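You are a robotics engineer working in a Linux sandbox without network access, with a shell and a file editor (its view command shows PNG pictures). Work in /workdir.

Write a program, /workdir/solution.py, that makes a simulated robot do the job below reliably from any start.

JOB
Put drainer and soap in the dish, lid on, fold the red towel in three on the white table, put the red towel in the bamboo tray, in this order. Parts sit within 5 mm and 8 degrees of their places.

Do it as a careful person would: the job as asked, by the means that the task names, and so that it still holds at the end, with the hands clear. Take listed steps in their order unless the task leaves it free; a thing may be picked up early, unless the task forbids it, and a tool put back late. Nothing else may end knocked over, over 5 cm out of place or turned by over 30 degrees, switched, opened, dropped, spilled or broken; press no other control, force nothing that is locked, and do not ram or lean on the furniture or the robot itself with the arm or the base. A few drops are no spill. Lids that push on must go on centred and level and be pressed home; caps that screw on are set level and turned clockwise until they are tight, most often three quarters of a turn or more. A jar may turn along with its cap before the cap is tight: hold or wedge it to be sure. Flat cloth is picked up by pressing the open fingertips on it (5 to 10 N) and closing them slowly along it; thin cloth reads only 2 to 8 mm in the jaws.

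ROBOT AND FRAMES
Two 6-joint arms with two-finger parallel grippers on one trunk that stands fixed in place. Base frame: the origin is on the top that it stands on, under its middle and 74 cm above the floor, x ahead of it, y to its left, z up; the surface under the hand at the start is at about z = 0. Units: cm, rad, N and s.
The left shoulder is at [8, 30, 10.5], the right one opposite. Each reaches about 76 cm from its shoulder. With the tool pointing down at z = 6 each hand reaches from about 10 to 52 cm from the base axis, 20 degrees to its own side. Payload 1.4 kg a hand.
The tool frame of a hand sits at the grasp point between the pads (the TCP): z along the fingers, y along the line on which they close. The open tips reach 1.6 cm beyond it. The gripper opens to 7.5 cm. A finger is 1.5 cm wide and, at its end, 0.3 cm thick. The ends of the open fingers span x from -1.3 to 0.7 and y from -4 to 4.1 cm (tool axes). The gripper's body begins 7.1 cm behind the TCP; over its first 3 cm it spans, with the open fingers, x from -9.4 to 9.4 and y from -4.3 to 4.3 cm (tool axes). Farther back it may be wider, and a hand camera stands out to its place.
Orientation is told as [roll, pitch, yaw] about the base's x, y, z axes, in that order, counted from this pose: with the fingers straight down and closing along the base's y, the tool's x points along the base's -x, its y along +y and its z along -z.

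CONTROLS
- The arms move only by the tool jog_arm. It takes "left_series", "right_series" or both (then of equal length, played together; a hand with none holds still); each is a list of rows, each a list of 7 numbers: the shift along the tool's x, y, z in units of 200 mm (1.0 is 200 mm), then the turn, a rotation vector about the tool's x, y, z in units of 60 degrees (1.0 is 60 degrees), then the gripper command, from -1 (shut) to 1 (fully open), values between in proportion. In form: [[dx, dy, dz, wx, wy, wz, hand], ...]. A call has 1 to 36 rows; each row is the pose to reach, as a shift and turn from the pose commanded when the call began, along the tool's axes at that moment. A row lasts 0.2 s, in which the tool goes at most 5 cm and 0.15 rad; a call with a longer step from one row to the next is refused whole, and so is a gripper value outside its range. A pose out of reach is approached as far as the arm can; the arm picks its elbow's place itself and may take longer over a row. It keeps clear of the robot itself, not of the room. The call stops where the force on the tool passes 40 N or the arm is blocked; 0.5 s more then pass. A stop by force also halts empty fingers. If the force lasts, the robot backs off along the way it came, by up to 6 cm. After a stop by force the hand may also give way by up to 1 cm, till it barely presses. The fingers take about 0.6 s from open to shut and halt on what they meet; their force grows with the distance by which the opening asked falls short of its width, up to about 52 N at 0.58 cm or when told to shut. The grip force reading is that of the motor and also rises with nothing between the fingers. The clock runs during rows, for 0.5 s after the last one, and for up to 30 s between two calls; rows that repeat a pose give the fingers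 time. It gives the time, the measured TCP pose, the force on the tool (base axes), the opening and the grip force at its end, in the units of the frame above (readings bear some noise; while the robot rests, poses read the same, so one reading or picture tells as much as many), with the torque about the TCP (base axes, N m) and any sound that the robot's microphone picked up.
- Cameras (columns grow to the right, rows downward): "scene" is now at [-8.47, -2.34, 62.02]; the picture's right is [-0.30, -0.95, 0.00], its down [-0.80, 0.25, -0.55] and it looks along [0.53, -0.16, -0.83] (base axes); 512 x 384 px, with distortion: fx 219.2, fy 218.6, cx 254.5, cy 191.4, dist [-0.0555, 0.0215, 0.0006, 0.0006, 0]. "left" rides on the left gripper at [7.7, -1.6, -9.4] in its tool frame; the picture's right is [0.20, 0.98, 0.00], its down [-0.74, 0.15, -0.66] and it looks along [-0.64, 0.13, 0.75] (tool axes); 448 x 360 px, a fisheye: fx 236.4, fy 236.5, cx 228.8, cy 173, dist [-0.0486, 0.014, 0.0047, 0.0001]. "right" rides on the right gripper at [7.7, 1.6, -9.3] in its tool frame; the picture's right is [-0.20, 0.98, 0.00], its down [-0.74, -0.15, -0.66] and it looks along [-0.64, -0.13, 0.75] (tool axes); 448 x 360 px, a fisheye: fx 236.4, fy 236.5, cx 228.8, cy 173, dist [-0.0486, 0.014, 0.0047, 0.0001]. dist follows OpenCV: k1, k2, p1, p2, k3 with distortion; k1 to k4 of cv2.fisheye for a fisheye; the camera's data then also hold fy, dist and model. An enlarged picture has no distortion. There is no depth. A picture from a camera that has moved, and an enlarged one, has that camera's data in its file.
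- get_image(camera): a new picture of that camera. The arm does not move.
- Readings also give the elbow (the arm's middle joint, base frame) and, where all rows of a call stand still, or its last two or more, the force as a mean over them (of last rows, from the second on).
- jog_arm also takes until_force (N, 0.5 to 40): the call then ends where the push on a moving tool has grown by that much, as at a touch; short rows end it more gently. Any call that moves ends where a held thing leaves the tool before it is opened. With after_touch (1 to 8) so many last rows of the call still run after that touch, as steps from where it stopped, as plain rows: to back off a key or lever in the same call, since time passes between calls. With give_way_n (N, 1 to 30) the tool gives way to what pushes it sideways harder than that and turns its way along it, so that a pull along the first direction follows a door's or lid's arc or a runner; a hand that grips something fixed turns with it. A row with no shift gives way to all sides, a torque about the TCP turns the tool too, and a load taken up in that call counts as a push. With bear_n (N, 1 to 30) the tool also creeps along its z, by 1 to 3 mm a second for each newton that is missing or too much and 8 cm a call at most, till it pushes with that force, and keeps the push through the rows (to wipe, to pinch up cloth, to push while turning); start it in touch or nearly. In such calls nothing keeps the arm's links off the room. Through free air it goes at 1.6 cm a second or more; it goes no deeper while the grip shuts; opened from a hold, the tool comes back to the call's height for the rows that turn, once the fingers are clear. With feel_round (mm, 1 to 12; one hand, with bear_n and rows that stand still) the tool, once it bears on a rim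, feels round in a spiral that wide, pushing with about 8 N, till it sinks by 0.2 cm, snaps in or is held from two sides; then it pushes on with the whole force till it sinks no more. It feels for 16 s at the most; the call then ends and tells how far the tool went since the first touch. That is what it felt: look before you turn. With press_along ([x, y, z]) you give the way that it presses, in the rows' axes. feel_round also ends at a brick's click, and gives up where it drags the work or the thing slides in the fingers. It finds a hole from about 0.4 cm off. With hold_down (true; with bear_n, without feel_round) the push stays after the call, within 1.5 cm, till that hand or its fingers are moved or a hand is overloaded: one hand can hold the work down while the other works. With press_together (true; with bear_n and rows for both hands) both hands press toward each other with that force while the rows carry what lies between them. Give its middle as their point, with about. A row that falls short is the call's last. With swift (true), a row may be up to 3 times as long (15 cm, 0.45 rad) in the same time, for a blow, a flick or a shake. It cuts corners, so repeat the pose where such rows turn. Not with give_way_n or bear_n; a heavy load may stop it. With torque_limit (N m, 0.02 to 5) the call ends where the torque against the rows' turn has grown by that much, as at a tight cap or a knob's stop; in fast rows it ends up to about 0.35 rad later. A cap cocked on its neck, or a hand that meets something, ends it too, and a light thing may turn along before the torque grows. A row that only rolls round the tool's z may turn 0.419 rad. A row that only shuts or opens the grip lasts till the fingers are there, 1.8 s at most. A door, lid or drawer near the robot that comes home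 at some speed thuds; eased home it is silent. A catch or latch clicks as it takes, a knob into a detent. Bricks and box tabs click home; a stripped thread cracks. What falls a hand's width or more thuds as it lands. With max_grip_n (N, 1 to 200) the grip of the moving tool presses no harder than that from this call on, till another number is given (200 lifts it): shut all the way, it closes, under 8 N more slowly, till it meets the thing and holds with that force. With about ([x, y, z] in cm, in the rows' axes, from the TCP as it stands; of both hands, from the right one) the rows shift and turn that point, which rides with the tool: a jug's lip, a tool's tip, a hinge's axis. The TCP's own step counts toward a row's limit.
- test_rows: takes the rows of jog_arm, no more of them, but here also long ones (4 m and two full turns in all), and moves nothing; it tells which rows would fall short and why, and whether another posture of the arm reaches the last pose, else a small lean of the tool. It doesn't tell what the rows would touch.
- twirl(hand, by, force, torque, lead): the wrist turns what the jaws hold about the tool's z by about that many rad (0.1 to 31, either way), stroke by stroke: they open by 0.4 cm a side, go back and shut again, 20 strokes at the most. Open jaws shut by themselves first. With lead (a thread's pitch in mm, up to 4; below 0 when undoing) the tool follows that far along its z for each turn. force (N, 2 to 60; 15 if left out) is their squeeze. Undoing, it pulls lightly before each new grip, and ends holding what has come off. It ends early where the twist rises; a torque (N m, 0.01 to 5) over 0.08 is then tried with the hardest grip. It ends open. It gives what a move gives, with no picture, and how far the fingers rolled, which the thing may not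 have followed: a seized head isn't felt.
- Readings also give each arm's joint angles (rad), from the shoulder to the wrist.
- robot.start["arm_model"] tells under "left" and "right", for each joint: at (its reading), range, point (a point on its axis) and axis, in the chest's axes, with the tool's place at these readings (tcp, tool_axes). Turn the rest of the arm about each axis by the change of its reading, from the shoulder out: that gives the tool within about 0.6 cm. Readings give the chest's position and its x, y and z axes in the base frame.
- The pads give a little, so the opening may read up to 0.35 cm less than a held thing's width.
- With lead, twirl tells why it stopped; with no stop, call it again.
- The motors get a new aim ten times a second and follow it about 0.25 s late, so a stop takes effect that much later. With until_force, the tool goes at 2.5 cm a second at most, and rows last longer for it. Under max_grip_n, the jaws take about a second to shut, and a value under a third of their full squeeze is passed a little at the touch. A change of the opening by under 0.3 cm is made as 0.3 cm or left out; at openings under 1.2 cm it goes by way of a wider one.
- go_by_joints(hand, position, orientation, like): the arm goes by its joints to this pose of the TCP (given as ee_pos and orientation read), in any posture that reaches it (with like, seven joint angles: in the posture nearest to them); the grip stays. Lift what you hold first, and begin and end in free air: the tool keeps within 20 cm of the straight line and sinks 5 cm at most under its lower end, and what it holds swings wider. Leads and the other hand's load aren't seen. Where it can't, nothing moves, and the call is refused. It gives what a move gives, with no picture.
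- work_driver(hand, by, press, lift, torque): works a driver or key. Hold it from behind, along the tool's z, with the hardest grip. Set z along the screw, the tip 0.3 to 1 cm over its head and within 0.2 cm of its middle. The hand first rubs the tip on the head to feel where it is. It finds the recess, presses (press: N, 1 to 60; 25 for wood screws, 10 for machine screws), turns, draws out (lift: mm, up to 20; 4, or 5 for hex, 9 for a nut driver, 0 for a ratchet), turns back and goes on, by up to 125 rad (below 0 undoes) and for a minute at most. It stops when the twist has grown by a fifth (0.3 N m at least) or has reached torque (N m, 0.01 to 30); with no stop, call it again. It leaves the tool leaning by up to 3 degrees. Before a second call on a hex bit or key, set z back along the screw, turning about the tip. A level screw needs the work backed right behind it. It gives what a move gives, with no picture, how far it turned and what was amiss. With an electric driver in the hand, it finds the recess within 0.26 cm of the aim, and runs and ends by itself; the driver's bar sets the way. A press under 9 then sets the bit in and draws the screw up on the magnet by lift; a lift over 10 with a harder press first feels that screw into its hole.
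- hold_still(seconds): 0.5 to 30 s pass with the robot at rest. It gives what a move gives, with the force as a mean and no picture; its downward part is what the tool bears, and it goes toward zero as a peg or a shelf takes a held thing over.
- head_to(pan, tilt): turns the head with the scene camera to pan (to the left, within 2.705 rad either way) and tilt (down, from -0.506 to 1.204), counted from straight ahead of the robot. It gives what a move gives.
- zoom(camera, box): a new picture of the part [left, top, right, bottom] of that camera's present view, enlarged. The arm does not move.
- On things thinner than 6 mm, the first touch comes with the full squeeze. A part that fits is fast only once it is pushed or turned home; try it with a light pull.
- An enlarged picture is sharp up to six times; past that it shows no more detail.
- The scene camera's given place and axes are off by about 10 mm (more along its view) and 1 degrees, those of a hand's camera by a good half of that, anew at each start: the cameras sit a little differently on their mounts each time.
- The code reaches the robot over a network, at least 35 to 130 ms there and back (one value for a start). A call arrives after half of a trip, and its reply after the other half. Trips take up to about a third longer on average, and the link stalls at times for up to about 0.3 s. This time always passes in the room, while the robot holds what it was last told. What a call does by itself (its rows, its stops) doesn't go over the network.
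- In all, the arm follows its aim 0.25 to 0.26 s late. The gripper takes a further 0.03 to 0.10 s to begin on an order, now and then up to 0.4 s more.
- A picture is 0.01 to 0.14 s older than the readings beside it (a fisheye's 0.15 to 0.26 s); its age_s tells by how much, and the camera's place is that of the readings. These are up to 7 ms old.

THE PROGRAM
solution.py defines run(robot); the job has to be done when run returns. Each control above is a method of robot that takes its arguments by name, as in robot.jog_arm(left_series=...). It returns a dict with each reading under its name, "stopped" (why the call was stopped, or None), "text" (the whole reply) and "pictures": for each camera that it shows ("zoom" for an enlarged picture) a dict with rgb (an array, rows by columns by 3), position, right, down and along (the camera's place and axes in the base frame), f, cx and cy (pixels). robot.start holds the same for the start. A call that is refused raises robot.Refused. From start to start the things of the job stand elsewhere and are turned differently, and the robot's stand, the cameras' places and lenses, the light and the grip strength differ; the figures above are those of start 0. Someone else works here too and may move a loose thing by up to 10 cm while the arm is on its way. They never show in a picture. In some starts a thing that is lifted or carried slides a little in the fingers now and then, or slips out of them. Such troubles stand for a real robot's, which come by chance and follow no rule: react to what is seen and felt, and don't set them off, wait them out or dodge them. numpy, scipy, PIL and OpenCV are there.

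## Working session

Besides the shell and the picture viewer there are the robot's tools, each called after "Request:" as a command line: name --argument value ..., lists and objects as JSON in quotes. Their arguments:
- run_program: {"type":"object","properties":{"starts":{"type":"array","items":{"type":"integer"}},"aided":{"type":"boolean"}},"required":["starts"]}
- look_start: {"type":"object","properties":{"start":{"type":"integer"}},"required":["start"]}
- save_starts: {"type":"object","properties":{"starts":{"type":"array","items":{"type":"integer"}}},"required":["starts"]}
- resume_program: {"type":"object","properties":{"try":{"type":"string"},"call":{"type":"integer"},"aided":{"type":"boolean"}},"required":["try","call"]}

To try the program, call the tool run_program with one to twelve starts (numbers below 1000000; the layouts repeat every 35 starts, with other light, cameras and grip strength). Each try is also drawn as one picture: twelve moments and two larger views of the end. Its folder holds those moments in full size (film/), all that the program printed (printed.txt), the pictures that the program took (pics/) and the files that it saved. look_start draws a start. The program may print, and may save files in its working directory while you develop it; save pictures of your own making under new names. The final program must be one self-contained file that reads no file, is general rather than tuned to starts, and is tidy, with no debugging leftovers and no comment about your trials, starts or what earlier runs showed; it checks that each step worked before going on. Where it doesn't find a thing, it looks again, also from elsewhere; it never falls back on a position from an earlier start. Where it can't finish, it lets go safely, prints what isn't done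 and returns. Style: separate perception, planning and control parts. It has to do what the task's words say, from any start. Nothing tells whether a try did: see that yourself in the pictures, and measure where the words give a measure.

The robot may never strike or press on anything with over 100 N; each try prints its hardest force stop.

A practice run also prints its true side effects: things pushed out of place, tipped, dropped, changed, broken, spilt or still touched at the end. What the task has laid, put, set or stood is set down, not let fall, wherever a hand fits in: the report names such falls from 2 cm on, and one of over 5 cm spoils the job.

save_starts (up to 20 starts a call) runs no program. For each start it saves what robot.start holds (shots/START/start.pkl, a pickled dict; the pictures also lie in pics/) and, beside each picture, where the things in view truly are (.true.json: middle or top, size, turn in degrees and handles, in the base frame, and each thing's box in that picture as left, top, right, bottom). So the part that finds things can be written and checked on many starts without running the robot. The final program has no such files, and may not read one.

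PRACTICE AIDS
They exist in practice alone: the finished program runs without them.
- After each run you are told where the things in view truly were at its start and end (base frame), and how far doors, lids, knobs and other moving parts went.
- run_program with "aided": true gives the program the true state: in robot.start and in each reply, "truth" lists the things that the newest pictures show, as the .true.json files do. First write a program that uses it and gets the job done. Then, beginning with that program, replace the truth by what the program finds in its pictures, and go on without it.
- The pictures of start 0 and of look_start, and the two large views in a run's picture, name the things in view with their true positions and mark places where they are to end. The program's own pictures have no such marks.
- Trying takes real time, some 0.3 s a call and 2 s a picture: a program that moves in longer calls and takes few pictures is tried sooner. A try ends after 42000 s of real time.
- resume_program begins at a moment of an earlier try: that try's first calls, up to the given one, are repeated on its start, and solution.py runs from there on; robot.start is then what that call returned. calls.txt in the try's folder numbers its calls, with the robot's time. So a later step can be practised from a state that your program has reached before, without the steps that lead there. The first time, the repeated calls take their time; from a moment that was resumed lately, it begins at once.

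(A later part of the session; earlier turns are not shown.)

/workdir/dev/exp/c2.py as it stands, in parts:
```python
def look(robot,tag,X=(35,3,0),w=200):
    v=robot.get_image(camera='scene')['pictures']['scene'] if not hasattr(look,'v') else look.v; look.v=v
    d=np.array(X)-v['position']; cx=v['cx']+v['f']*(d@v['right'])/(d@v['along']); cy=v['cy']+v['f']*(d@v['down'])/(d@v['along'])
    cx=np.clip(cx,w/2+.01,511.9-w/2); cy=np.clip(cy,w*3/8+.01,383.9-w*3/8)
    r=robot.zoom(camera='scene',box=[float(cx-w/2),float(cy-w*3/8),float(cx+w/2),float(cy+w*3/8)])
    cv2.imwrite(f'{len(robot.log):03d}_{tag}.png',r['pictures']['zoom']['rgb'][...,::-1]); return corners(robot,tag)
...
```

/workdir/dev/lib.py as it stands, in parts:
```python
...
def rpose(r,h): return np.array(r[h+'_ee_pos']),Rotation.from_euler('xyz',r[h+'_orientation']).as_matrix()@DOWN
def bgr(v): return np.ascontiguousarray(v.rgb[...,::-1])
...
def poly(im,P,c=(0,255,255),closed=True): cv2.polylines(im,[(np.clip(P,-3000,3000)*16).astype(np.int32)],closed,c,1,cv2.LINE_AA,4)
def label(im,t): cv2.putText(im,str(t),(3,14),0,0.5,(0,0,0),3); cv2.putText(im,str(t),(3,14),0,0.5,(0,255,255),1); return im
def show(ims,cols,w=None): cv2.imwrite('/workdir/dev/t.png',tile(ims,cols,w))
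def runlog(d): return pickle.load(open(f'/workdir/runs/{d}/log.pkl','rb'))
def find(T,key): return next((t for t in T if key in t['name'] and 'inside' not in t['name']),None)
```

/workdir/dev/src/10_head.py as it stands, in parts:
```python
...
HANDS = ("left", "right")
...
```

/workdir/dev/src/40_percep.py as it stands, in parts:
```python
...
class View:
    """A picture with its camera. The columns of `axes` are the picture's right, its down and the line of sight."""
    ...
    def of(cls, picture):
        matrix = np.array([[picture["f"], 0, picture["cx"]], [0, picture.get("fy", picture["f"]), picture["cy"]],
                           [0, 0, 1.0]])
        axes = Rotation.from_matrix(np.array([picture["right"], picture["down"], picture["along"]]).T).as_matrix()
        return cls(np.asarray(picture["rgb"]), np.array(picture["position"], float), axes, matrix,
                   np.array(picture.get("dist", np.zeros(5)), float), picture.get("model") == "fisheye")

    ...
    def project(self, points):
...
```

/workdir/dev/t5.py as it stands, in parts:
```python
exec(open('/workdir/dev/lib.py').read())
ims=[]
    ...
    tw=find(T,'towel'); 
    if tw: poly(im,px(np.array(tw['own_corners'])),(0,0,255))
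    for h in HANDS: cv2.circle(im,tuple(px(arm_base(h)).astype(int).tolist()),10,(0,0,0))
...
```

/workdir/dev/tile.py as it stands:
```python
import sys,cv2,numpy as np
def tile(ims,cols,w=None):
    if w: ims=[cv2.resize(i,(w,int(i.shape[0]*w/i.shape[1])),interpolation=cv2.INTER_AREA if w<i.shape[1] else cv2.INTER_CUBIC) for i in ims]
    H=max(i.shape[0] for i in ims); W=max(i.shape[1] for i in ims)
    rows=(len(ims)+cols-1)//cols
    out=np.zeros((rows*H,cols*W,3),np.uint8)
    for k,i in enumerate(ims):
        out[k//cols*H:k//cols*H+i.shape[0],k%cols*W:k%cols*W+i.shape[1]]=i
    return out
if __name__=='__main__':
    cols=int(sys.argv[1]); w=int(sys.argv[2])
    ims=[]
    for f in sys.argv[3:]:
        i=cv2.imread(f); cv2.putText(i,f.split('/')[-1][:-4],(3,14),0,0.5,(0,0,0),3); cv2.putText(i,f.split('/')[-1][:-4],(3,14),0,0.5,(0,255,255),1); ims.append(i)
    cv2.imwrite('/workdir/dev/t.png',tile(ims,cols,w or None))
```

View /workdir/dev/t.png

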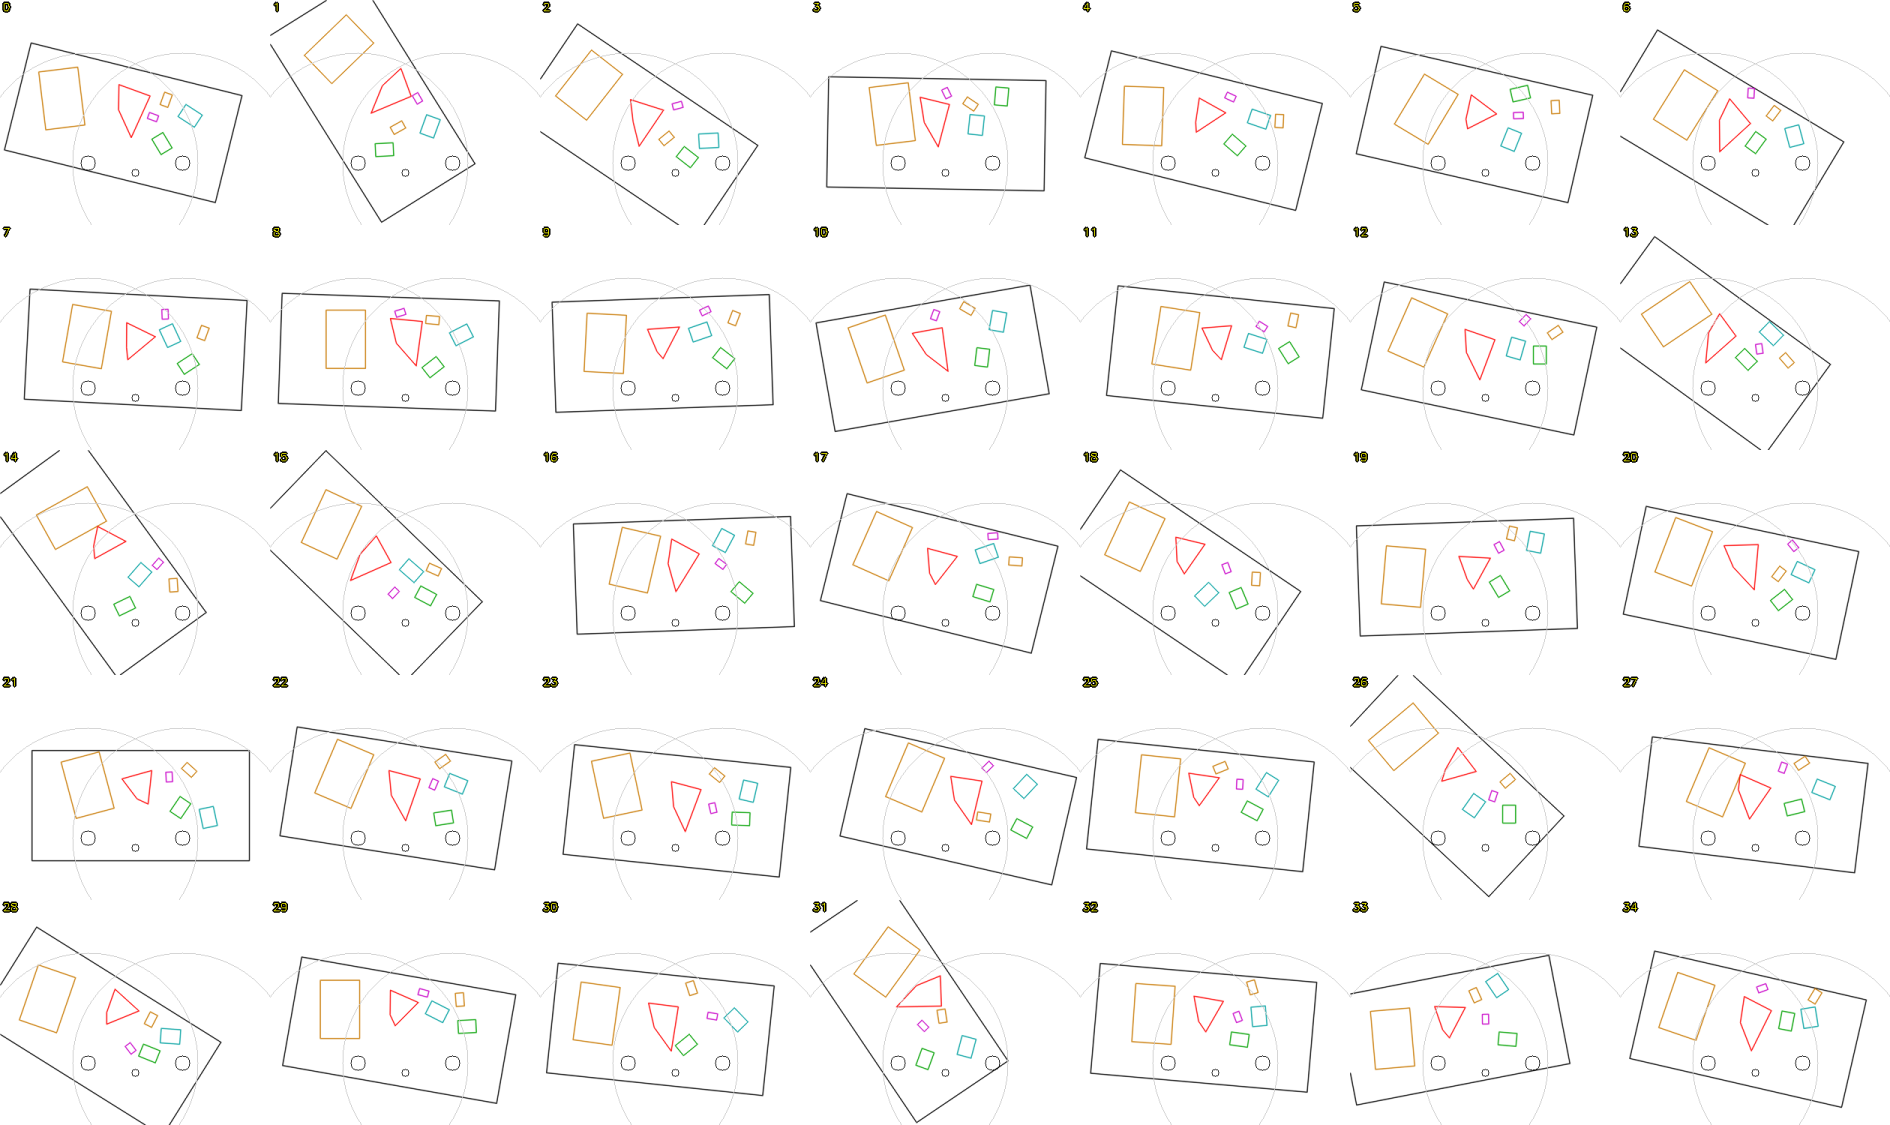

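```bash
cd /workdir && cat > dev/t6.py <<'EOF'
exec(open('/workdir/dev/lib.py').read())
import re
ims=[]
for d in sys.argv[1].split(','):
    st,log=runlog(d); L={n:(name,kw,r) for n,name,kw,r in log}
    for f in sorted(glob.glob(f'runs/{d}/0*.png')):
        b=os.path.basename(f)[:-4]; n=int(b[:3])
        if not re.search(sys.argv[2],b): continue
        name,kw,r=L[n]; pic=list(r['pictures'].values())[0]; v=View.of(pic); im=bgr(v); s=1
        if name=='zoom':
            for x in range(20,56,5):
                P=v.project(np.array([[x,-20,.5],[x,20,.5]])); poly(im,P,(0,255,255),False); cv2.putText(im,str(x),tuple(np.clip(P[1],0,2000).astype(int).tolist()),0,0.5,(255,0,0),2)
        else:
            C=np.array(find(r['truth'],'towel')['own_corners']); y=C[:,1].min()
            im=cv2.resize(im,None,fx=2,fy=2,interpolation=cv2.INTER_CUBIC)
            for x in range(20,56,5):
                P=v.project(np.array([[x,y,z] for z in np.linspace(0,4,5)]))*2+.5; poly(im,P,(0,255,255),False); cv2.putText(im,str(x),tuple(np.clip(P[0],0,2000).astype(int).tolist()),0,0.6,(255,0,0),2)
        ims.append(label(im,b))
show(ims,int(sys.argv[3]),int(sys.argv[4]))
EOF
python3 dev/t6.py 015_start22,015_start162 'z2|d1_right|fold' 3 600
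```

```text
(no output)
```

View /workdir/dev/t.png

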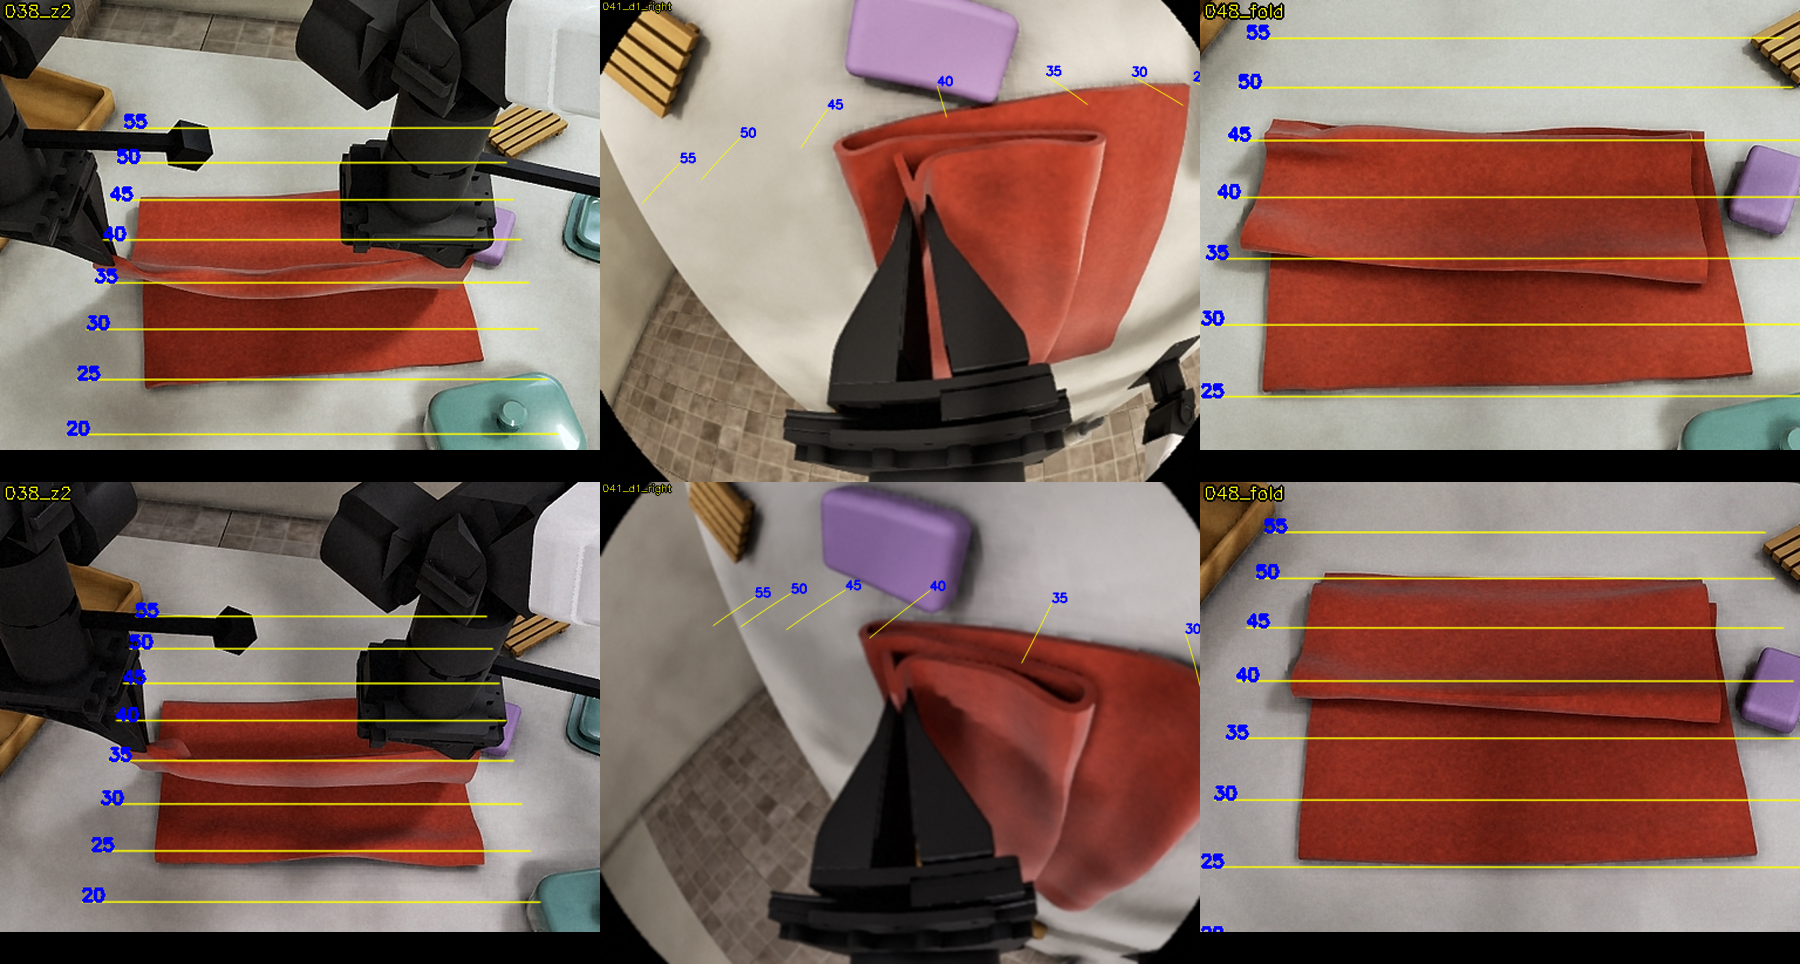

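```bash
cd /workdir && for n in 92 372 232 127; do echo "== $n"; grep -E "pinch \[|pressed|seen|shut|^[0-9]+ \S+ (left|right) \[\[" runs/015_start$n/out.txt | cut -d' ' -f3- | grep right | cut -c1-110 | tail -n +5; done; python3 dev/tile.py 6 300 $(for n in 92 372 232 127; do ls runs/015_start$n/*_p1[ab]*_right.png 2>/dev/null; done)
```

```text
== 92
right pinch [47.21,-13.24] yaw 0.65 tilt 0.05
right seen [0.0,-0.1] -0.05 0.92
right pressed [0.17,-0.0,0.34] [2.00,2.70,6.90]
right shut 0.00 lift 0.00 39.60
right pinch [48.26,-12.93] yaw 0.60 tilt 0.05
right seen [0.3,-0.1] 0.05 0.90
right pressed [-0.28,-0.19,0.34] [2.80,1.60,7.40]
right shut 0.00 lift 0.00 38.70
right pinch [49.01,-13.04] yaw 0.65 tilt 0.10
right seen [0.1,-0.3] 0.00 0.88
right pressed [-0.2,-0.31,0.33] [8.10,4.60,7.70]
right shut 0.00 lift 0.00 39.00
== 372
right pinch [48.27,-11.84] yaw 0.78 tilt 0.10
right seen [0.2,-0.1] 0.00 0.92
right pressed [-0.09,-0.26,0.34] [10.30,5.10,7.50]
right shut 0.12 lift 0.00 39.40
right pinch [48.77,-11.44] yaw 0.78 tilt 0.10
right seen [0.2,0.0] -0.05 0.93
right pressed [-0.37,-0.06,0.26] [6.10,3.70,12.90]
right shut 0.15 lift 0.06 0.00
right pinch [49.71,-11.21] yaw 0.73 tilt 0.15
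right seen [0.2,-0.4] -0.05 0.87
right pressed [-0.2,-0.19,0.35] [7.30,3.60,6.90]
right shut 0.00 lift 0.00 39.60
== 232
right pinch [42.41,-9.14] yaw 0.37 tilt 0.00
right seen [1.6,0.1] 0.58 0.61
right pressed [-0.18,-0.26,0.72] [0.20,0.90,10.10]
right shut 0.53 lift 0.00 39.50
right pinch [42.71,-9.44] yaw 0.37 tilt 0.00
right seen [-3.1,-2.1] -0.37 0.58
right pressed [-0.22,-0.08,0.66] [7.50,4.20,10.70]
right shut 0.62 lift 0.56 6.70
== 127
right pinch [47.27,-13.57] yaw 1.47 tilt 0.00
right seen [0.0,-0.3] 0.05 0.95
right pressed [-0.08,0.12,1.82] [9.20,4.50,3.00]
right shut 0.00 lift 0.00 39.10
right pinch [47.17,-13.69] yaw 1.53 tilt 0.00
right seen [-0.3,-0.3] -0.05 0.95
right pressed [-0.14,-0.07,0.21] [6.80,4.50,12.90]
right shut 0.00 lift 0.00 39.40
right pinch [48.07,-13.37] yaw 1.47 tilt 0.00
right seen [-0.3,-0.5] 0.05 0.95
right pressed [-0.81,0.07,2.46] [-6.40,-3.50,-1.40]
right shut 0.00 lift 0.00 39.60
```

View /workdir/dev/t.png

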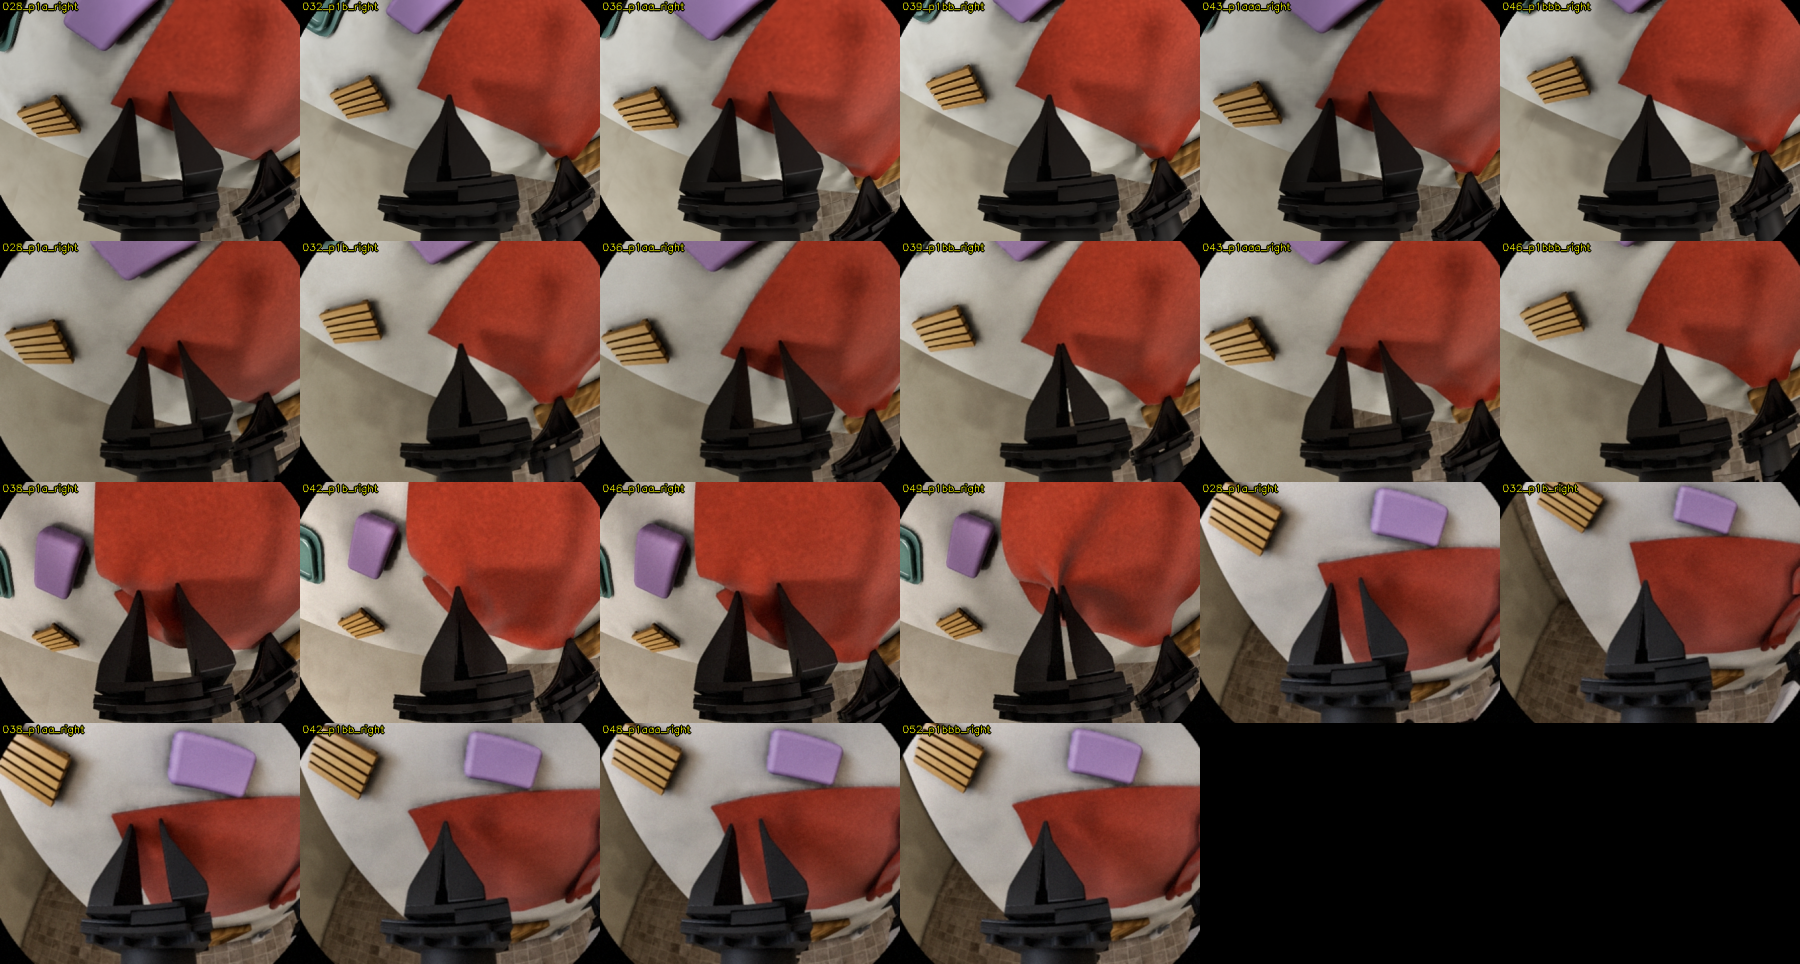

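```bash
cd /workdir && grep '!' runs/015_start127/out.txt | cut -c1-220; cat > dev/t7.py <<'EOF'
exec(open('/workdir/dev/lib.py').read())
rows=[]
for d in sorted(glob.glob('runs/015_*'))+sorted(glob.glob('runs/013_*')):
    st,log=runlog(d[5:]); J=[(n,kw,r) for n,name,kw,r in log if name=='jog_arm']; T=None
    for (n0,k0,r0),(n1,k1,r1),(n2,k2,r2) in zip(J,J[1:],J[2:]):
        T=[find(r.get('truth',[]),'towel') for n,_,_,r in log if n<=n1 and find(r.get('truth',[]),'towel')]
        if not T: continue
        C=np.array(T[-1]['own_corners'])
        for h in HANDS:
            s=k1.get(h+'_series')
            if s and s[-1][6]==-1 and r0[h+'_width']>2 and len(s)==1:
                p,R=rpose(r0,h); tip=p+R@[0.1,0,1.6]; c=C[np.linalg.norm(C[:,:2]-tip[:2],axis=1).argmin()]
                y=R[:,1]*np.sign(R[:2,1]@(c-tip)[:2])
                if c[2]<0.45 and tip[2]<1.2: rows.append((round(r0[h+'_width'],1),np.degrees(np.arcsin(y[2])),tip[2],r0[h+'_wrist_force'][2],r2[h+'_width'],d[5:],h))
for r in sorted(rows,key=lambda r:(r[0],r[1])): print('w %.1f outer finger up %5.1f deg z %.2f Fz %4.1f -> %.2f %s %s'%r)
EOF
python3 dev/t7.py
```

```text
26 43s/321 ! jog_arm  [left hand out of reach, approached as far as the arm can: row 7 (row 7: joint 4 at its end (1 is at the shoulder); short by 0.3 cm and 0.087 rad)]
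33 50s/339 ! jog_arm  [left hand out of reach, approached as far as the arm can: row 8 (row 8: joint 4 at its end (1 is at the shoulder); short by 0.2 cm and 0.14 rad)]
43 61s/423 ! jog_arm  [left hand out of reach, approached as far as the arm can: row 3 (row 3: joint 6 at its end (1 is at the shoulder); short by 0.2 cm and 0.07 rad)]
46 62s/427 ! jog_arm  [left hand out of reach, approached as far as the arm can: row 1 (row 1: joint 6 at its end (1 is at the shoulder); short by 0.2 cm and 0.14 rad)]
50 64s/433 ! jog_arm  [left hand out of reach, approached as far as the arm can: row 1 (row 1: joint 6 at its end (1 is at the shoulder); short by 0.2 cm and 0.14 rad)]
w 2.4 outer finger up  -2.0 deg z 0.40 Fz  8.9 -> 0.00 015_start407 right
w 2.4 outer finger up  -1.3 deg z 0.35 Fz  9.3 -> 0.00 015_start127 left
w 2.4 outer finger up  -1.1 deg z 0.39 Fz  8.9 -> 0.00 015_start407 right
w 2.4 outer finger up  -1.0 deg z 0.34 Fz  8.9 -> 0.22 015_start407 right
w 2.4 outer finger up   0.2 deg z 0.32 Fz  9.2 -> 0.00 015_start267 left
w 2.4 outer finger up   0.6 deg z 0.24 Fz  9.0 -> 0.00 015_start267 right
w 2.4 outer finger up   0.6 deg z 0.21 Fz 12.9 -> 0.00 015_start127 right
w 2.4 outer finger up   0.6 deg z 0.39 Fz  9.3 -> 0.00 015_start407 left
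w 2.4 outer finger up   0.7 deg z 0.28 Fz  9.1 -> 0.00 015_start407 left
w 2.4 outer finger up   0.8 deg z 0.33 Fz 11.4 -> 0.00 015_start407 left
w 2.5 outer finger up  -0.5 deg z 1.08 Fz  8.3 -> 0.00 013_start92 left
w 2.6 outer finger up  -0.3 deg z 1.11 Fz  5.4 -> 0.00 013_start92 left
w 2.6 outer finger up  12.1 deg z 0.77 Fz  1.7 -> 0.35 013_start162 right
w 3.0 outer finger up  -0.8 deg z 0.18 Fz 11.6 -> 0.00 013_start197 left
w 3.0 outer finger up  -0.2 deg z 0.52 Fz  9.7 -> 0.79 015_start337 left
w 3.0 outer finger up  -0.1 deg z 0.72 Fz 10.1 -> 0.00 015_start232 right
w 3.0 outer finger up  -0.1 deg z 0.29 Fz 11.9 -> 0.35 015_start57 left
w 3.0 outer finger up   0.1 deg z 0.10 Fz 15.3 -> 0.00 013_start197 right
w 3.0 outer finger up   0.2 deg z 0.17 Fz 15.7 -> 0.00 013_start197 right
w 3.0 outer finger up   0.3 deg z 0.45 Fz 12.0 -> 0.36 015_start197 left
w 3.0 outer finger up   0.3 deg z 0.39 Fz  8.7 -> 0.29 015_start337 right
w 3.0 outer finger up   0.4 deg z 0.36 Fz  9.8 -> 0.34 015_start232 left
w 3.0 outer finger up   0.6 deg z 0.38 Fz  9.7 -> 0.48 015_start372 left
w 3.0 outer finger up   0.7 deg z 0.39 Fz  6.3 -> 0.23 015_start57 right
w 3.0 outer finger up   0.7 deg z 0.34 Fz  7.2 -> 0.29 015_start197 right
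w 3.0 outer finger up   0.8 deg z 0.36 Fz 13.0 -> 0.00 013_start197 left
w 3.0 outer finger up   1.3 deg z 0.25 Fz 10.5 -> 0.34 013_start197 right
w 3.0 outer finger up   1.4 deg z 0.43 Fz  6.6 -> 0.38 015_start162 left
w 3.0 outer finger up   1.7 deg z 0.43 Fz  7.3 -> 0.40 015_start22 left
w 3.0 outer finger up   2.1 deg z 0.73 Fz 10.5 -> 0.00 013_start197 left
w 3.1 outer finger up   0.4 deg z 0.35 Fz  6.9 -> 0.00 015_start372 right
w 3.2 outer finger up  -0.3 deg z 0.26 Fz 12.9 -> 0.06 015_start372 right
w 3.2 outer finger up  -0.1 deg z 0.66 Fz 10.7 -> 0.56 015_start232 right
w 3.2 outer finger up  -0.0 deg z 0.34 Fz  6.9 -> 0.00 015_start92 right
w 3.2 outer finger up   0.1 deg z 0.58 Fz 11.8 -> 0.43 015_start302 right
w 3.2 outer finger up   0.2 deg z 0.34 Fz  7.4 -> 0.00 015_start92 right
w 3.2 outer finger up   0.3 deg z 0.33 Fz  7.7 -> 0.00 015_start92 right
w 3.2 outer finger up   0.8 deg z 0.29 Fz  8.8 -> 0.38 015_start162 right
w 3.2 outer finger up   0.9 deg z 0.38 Fz  8.0 -> 0.46 015_start302 left
w 3.2 outer finger up   1.0 deg z 0.57 Fz  7.6 -> 0.37 015_start92 left
w 3.2 outer finger up   1.0 deg z 0.29 Fz  8.4 -> 0.47 015_start22 right
w 3.3 outer finger up   0.4 deg z 0.34 Fz  7.5 -> 0.00 015_start372 right
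w 3.5 outer finger up  -1.1 deg z 0.56 Fz  7.5 -> 0.00 013_start22 left
w 3.5 outer finger up  -0.3 deg z 0.29 Fz  9.8 -> 0.25 013_start22 right
w 3.5 outer finger up  -0.3 deg z 0.20 Fz  9.5 -> 0.00 013_start22 right
w 3.5 outer finger up  -0.2 deg z 0.62 Fz 13.9 -> 0.22 013_start127 left
w 3.5 outer finger up  -0.2 deg z 0.63 Fz  8.2 -> 0.25 013_start22 left
w 3.5 outer finger up  -0.1 deg z 0.28 Fz 12.7 -> 0.00 013_start22 right
w 3.5 outer finger up  -0.1 deg z 0.20 Fz  7.3 -> 0.00 013_start22 right
w 4.0 outer finger up  -0.5 deg z 0.61 Fz 13.2 -> 0.10 013_start162 left
w 4.0 outer finger up  -0.4 deg z 0.38 Fz  9.5 -> 0.42 015_start232 right
w 4.0 outer finger up  -0.3 deg z 0.43 Fz 13.6 -> 0.41 015_start162 right
w 4.0 outer finger up  -0.3 deg z 0.40 Fz 10.7 -> 0.41 013_start57 right
w 4.0 outer finger up  -0.3 deg z 0.39 Fz 13.1 -> 0.42 015_start267 right
w 4.0 outer finger up  -0.3 deg z 0.41 Fz 12.7 -> 0.41 015_start197 right
w 4.0 outer finger up  -0.3 deg z 0.41 Fz 13.0 -> 0.41 015_start407 right
w 4.0 outer finger up  -0.3 deg z 0.41 Fz 12.9 -> 0.41 015_start92 right
w 4.0 outer finger up  -0.3 deg z 0.56 Fz 13.8 -> 0.34 015_start232 left
w 4.0 outer finger up  -0.3 deg z 0.54 Fz 15.2 -> 0.00 015_start232 left
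w 4.0 outer finger up  -0.3 deg z 0.42 Fz 12.3 -> 0.41 015_start127 right
w 4.0 outer finger up  -0.3 deg z 0.39 Fz 10.1 -> 0.39 015_start372 right
w 4.0 outer finger up  -0.3 deg z 0.44 Fz 11.4 -> 0.39 015_start302 right
w 4.0 outer finger up  -0.2 deg z 0.41 Fz 13.1 -> 0.41 015_start337 right
w 4.0 outer finger up  -0.2 deg z 0.41 Fz 11.4 -> 0.43 013_start197 right
w 4.0 outer finger up  -0.2 deg z 0.41 Fz 13.3 -> 0.41 015_start57 right
w 4.0 outer finger up  -0.2 deg z 0.47 Fz  8.3 -> 0.41 013_start92 right
w 4.0 outer finger up  -0.2 deg z 0.61 Fz 13.3 -> 0.37 013_start92 left
w 4.0 outer finger up  -0.1 deg z 0.39 Fz  8.7 -> 0.43 013_start162 right
w 4.0 outer finger up  -0.1 deg z 0.42 Fz 12.7 -> 0.40 015_start22 right
w 4.0 outer finger up  -0.1 deg z 0.42 Fz 10.7 -> 0.43 013_start22 right
w 4.0 outer finger up  -0.1 deg z 0.44 Fz  8.8 -> 0.44 013_start127 right
w 4.0 outer finger up  -0.0 deg z 0.50 Fz 15.1 -> 0.46 015_start197 left
w 4.0 outer finger up   0.0 deg z 0.61 Fz 13.9 -> 0.06 013_start162 left
w 4.0 outer finger up   0.1 deg z 0.48 Fz 16.0 -> 0.33 015_start127 left
w 4.0 outer finger up   0.2 deg z 0.59 Fz 13.3 -> 0.03 013_start92 left
w 4.0 outer finger up   0.2 deg z 0.57 Fz 10.7 -> 0.43 013_start22 left
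w 4.0 outer finger up   0.2 deg z 0.57 Fz 13.7 -> 0.30 013_start127 left
w 4.0 outer finger up   0.2 deg z 0.55 Fz 12.4 -> 0.43 013_start197 left
w 4.0 outer finger up   0.2 deg z 0.53 Fz 13.6 -> 0.35 013_start57 left
w 4.0 outer finger up   0.3 deg z 0.48 Fz 18.0 -> 0.32 015_start267 left
w 4.0 outer finger up   0.3 deg z 0.49 Fz 15.5 -> 0.32 015_start22 left
w 4.0 outer finger up   0.4 deg z 0.50 Fz 17.2 -> 0.24 015_start372 left
w 4.0 outer finger up   0.4 deg z 0.48 Fz 16.4 -> 0.34 015_start407 left
w 4.0 outer finger up   0.4 deg z 0.49 Fz 16.7 -> 0.34 015_start92 left
w 4.0 outer finger up   0.4 deg z 0.49 Fz 17.8 -> 0.35 015_start162 left
w 4.0 outer finger up   0.4 deg z 0.48 Fz 17.6 -> 0.38 015_start337 left
w 4.0 outer finger up   0.5 deg z 0.52 Fz 15.7 -> 0.00 015_start197 left
w 4.0 outer finger up   0.5 deg z 0.48 Fz 18.3 -> 0.00 015_start232 left
w 4.0 outer finger up   0.5 deg z 0.49 Fz 16.2 -> 0.32 015_start302 left
w 4.0 outer finger up   0.6 deg z 0.48 Fz 16.4 -> 0.25 015_start57 left
w 4.4 outer finger up   0.3 deg z 0.65 Fz  9.8 -> 0.00 013_start57 left
w 4.5 outer finger up  -2.2 deg z 0.65 Fz 18.5 -> 0.50 015_start197 left
w 4.5 outer finger up  -0.6 deg z 0.57 Fz  9.0 -> 0.00 013_start57 left
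w 4.5 outer finger up  -0.4 deg z 0.64 Fz 13.5 -> 0.41 015_start302 left
w 4.5 outer finger up   0.3 deg z 0.65 Fz 17.4 -> 0.90 015_start22 left
w 4.5 outer finger up   0.4 deg z 0.72 Fz  9.7 -> 0.23 013_start57 left
w 4.5 outer finger up   0.4 deg z 0.28 Fz  9.5 -> 0.25 013_start57 right
w 4.5 outer finger up   0.5 deg z 0.22 Fz  8.7 -> 0.39 013_start57 right
w 5.0 outer finger up  -0.8 deg z 0.52 Fz 13.7 -> 0.64 015_start162 left
```

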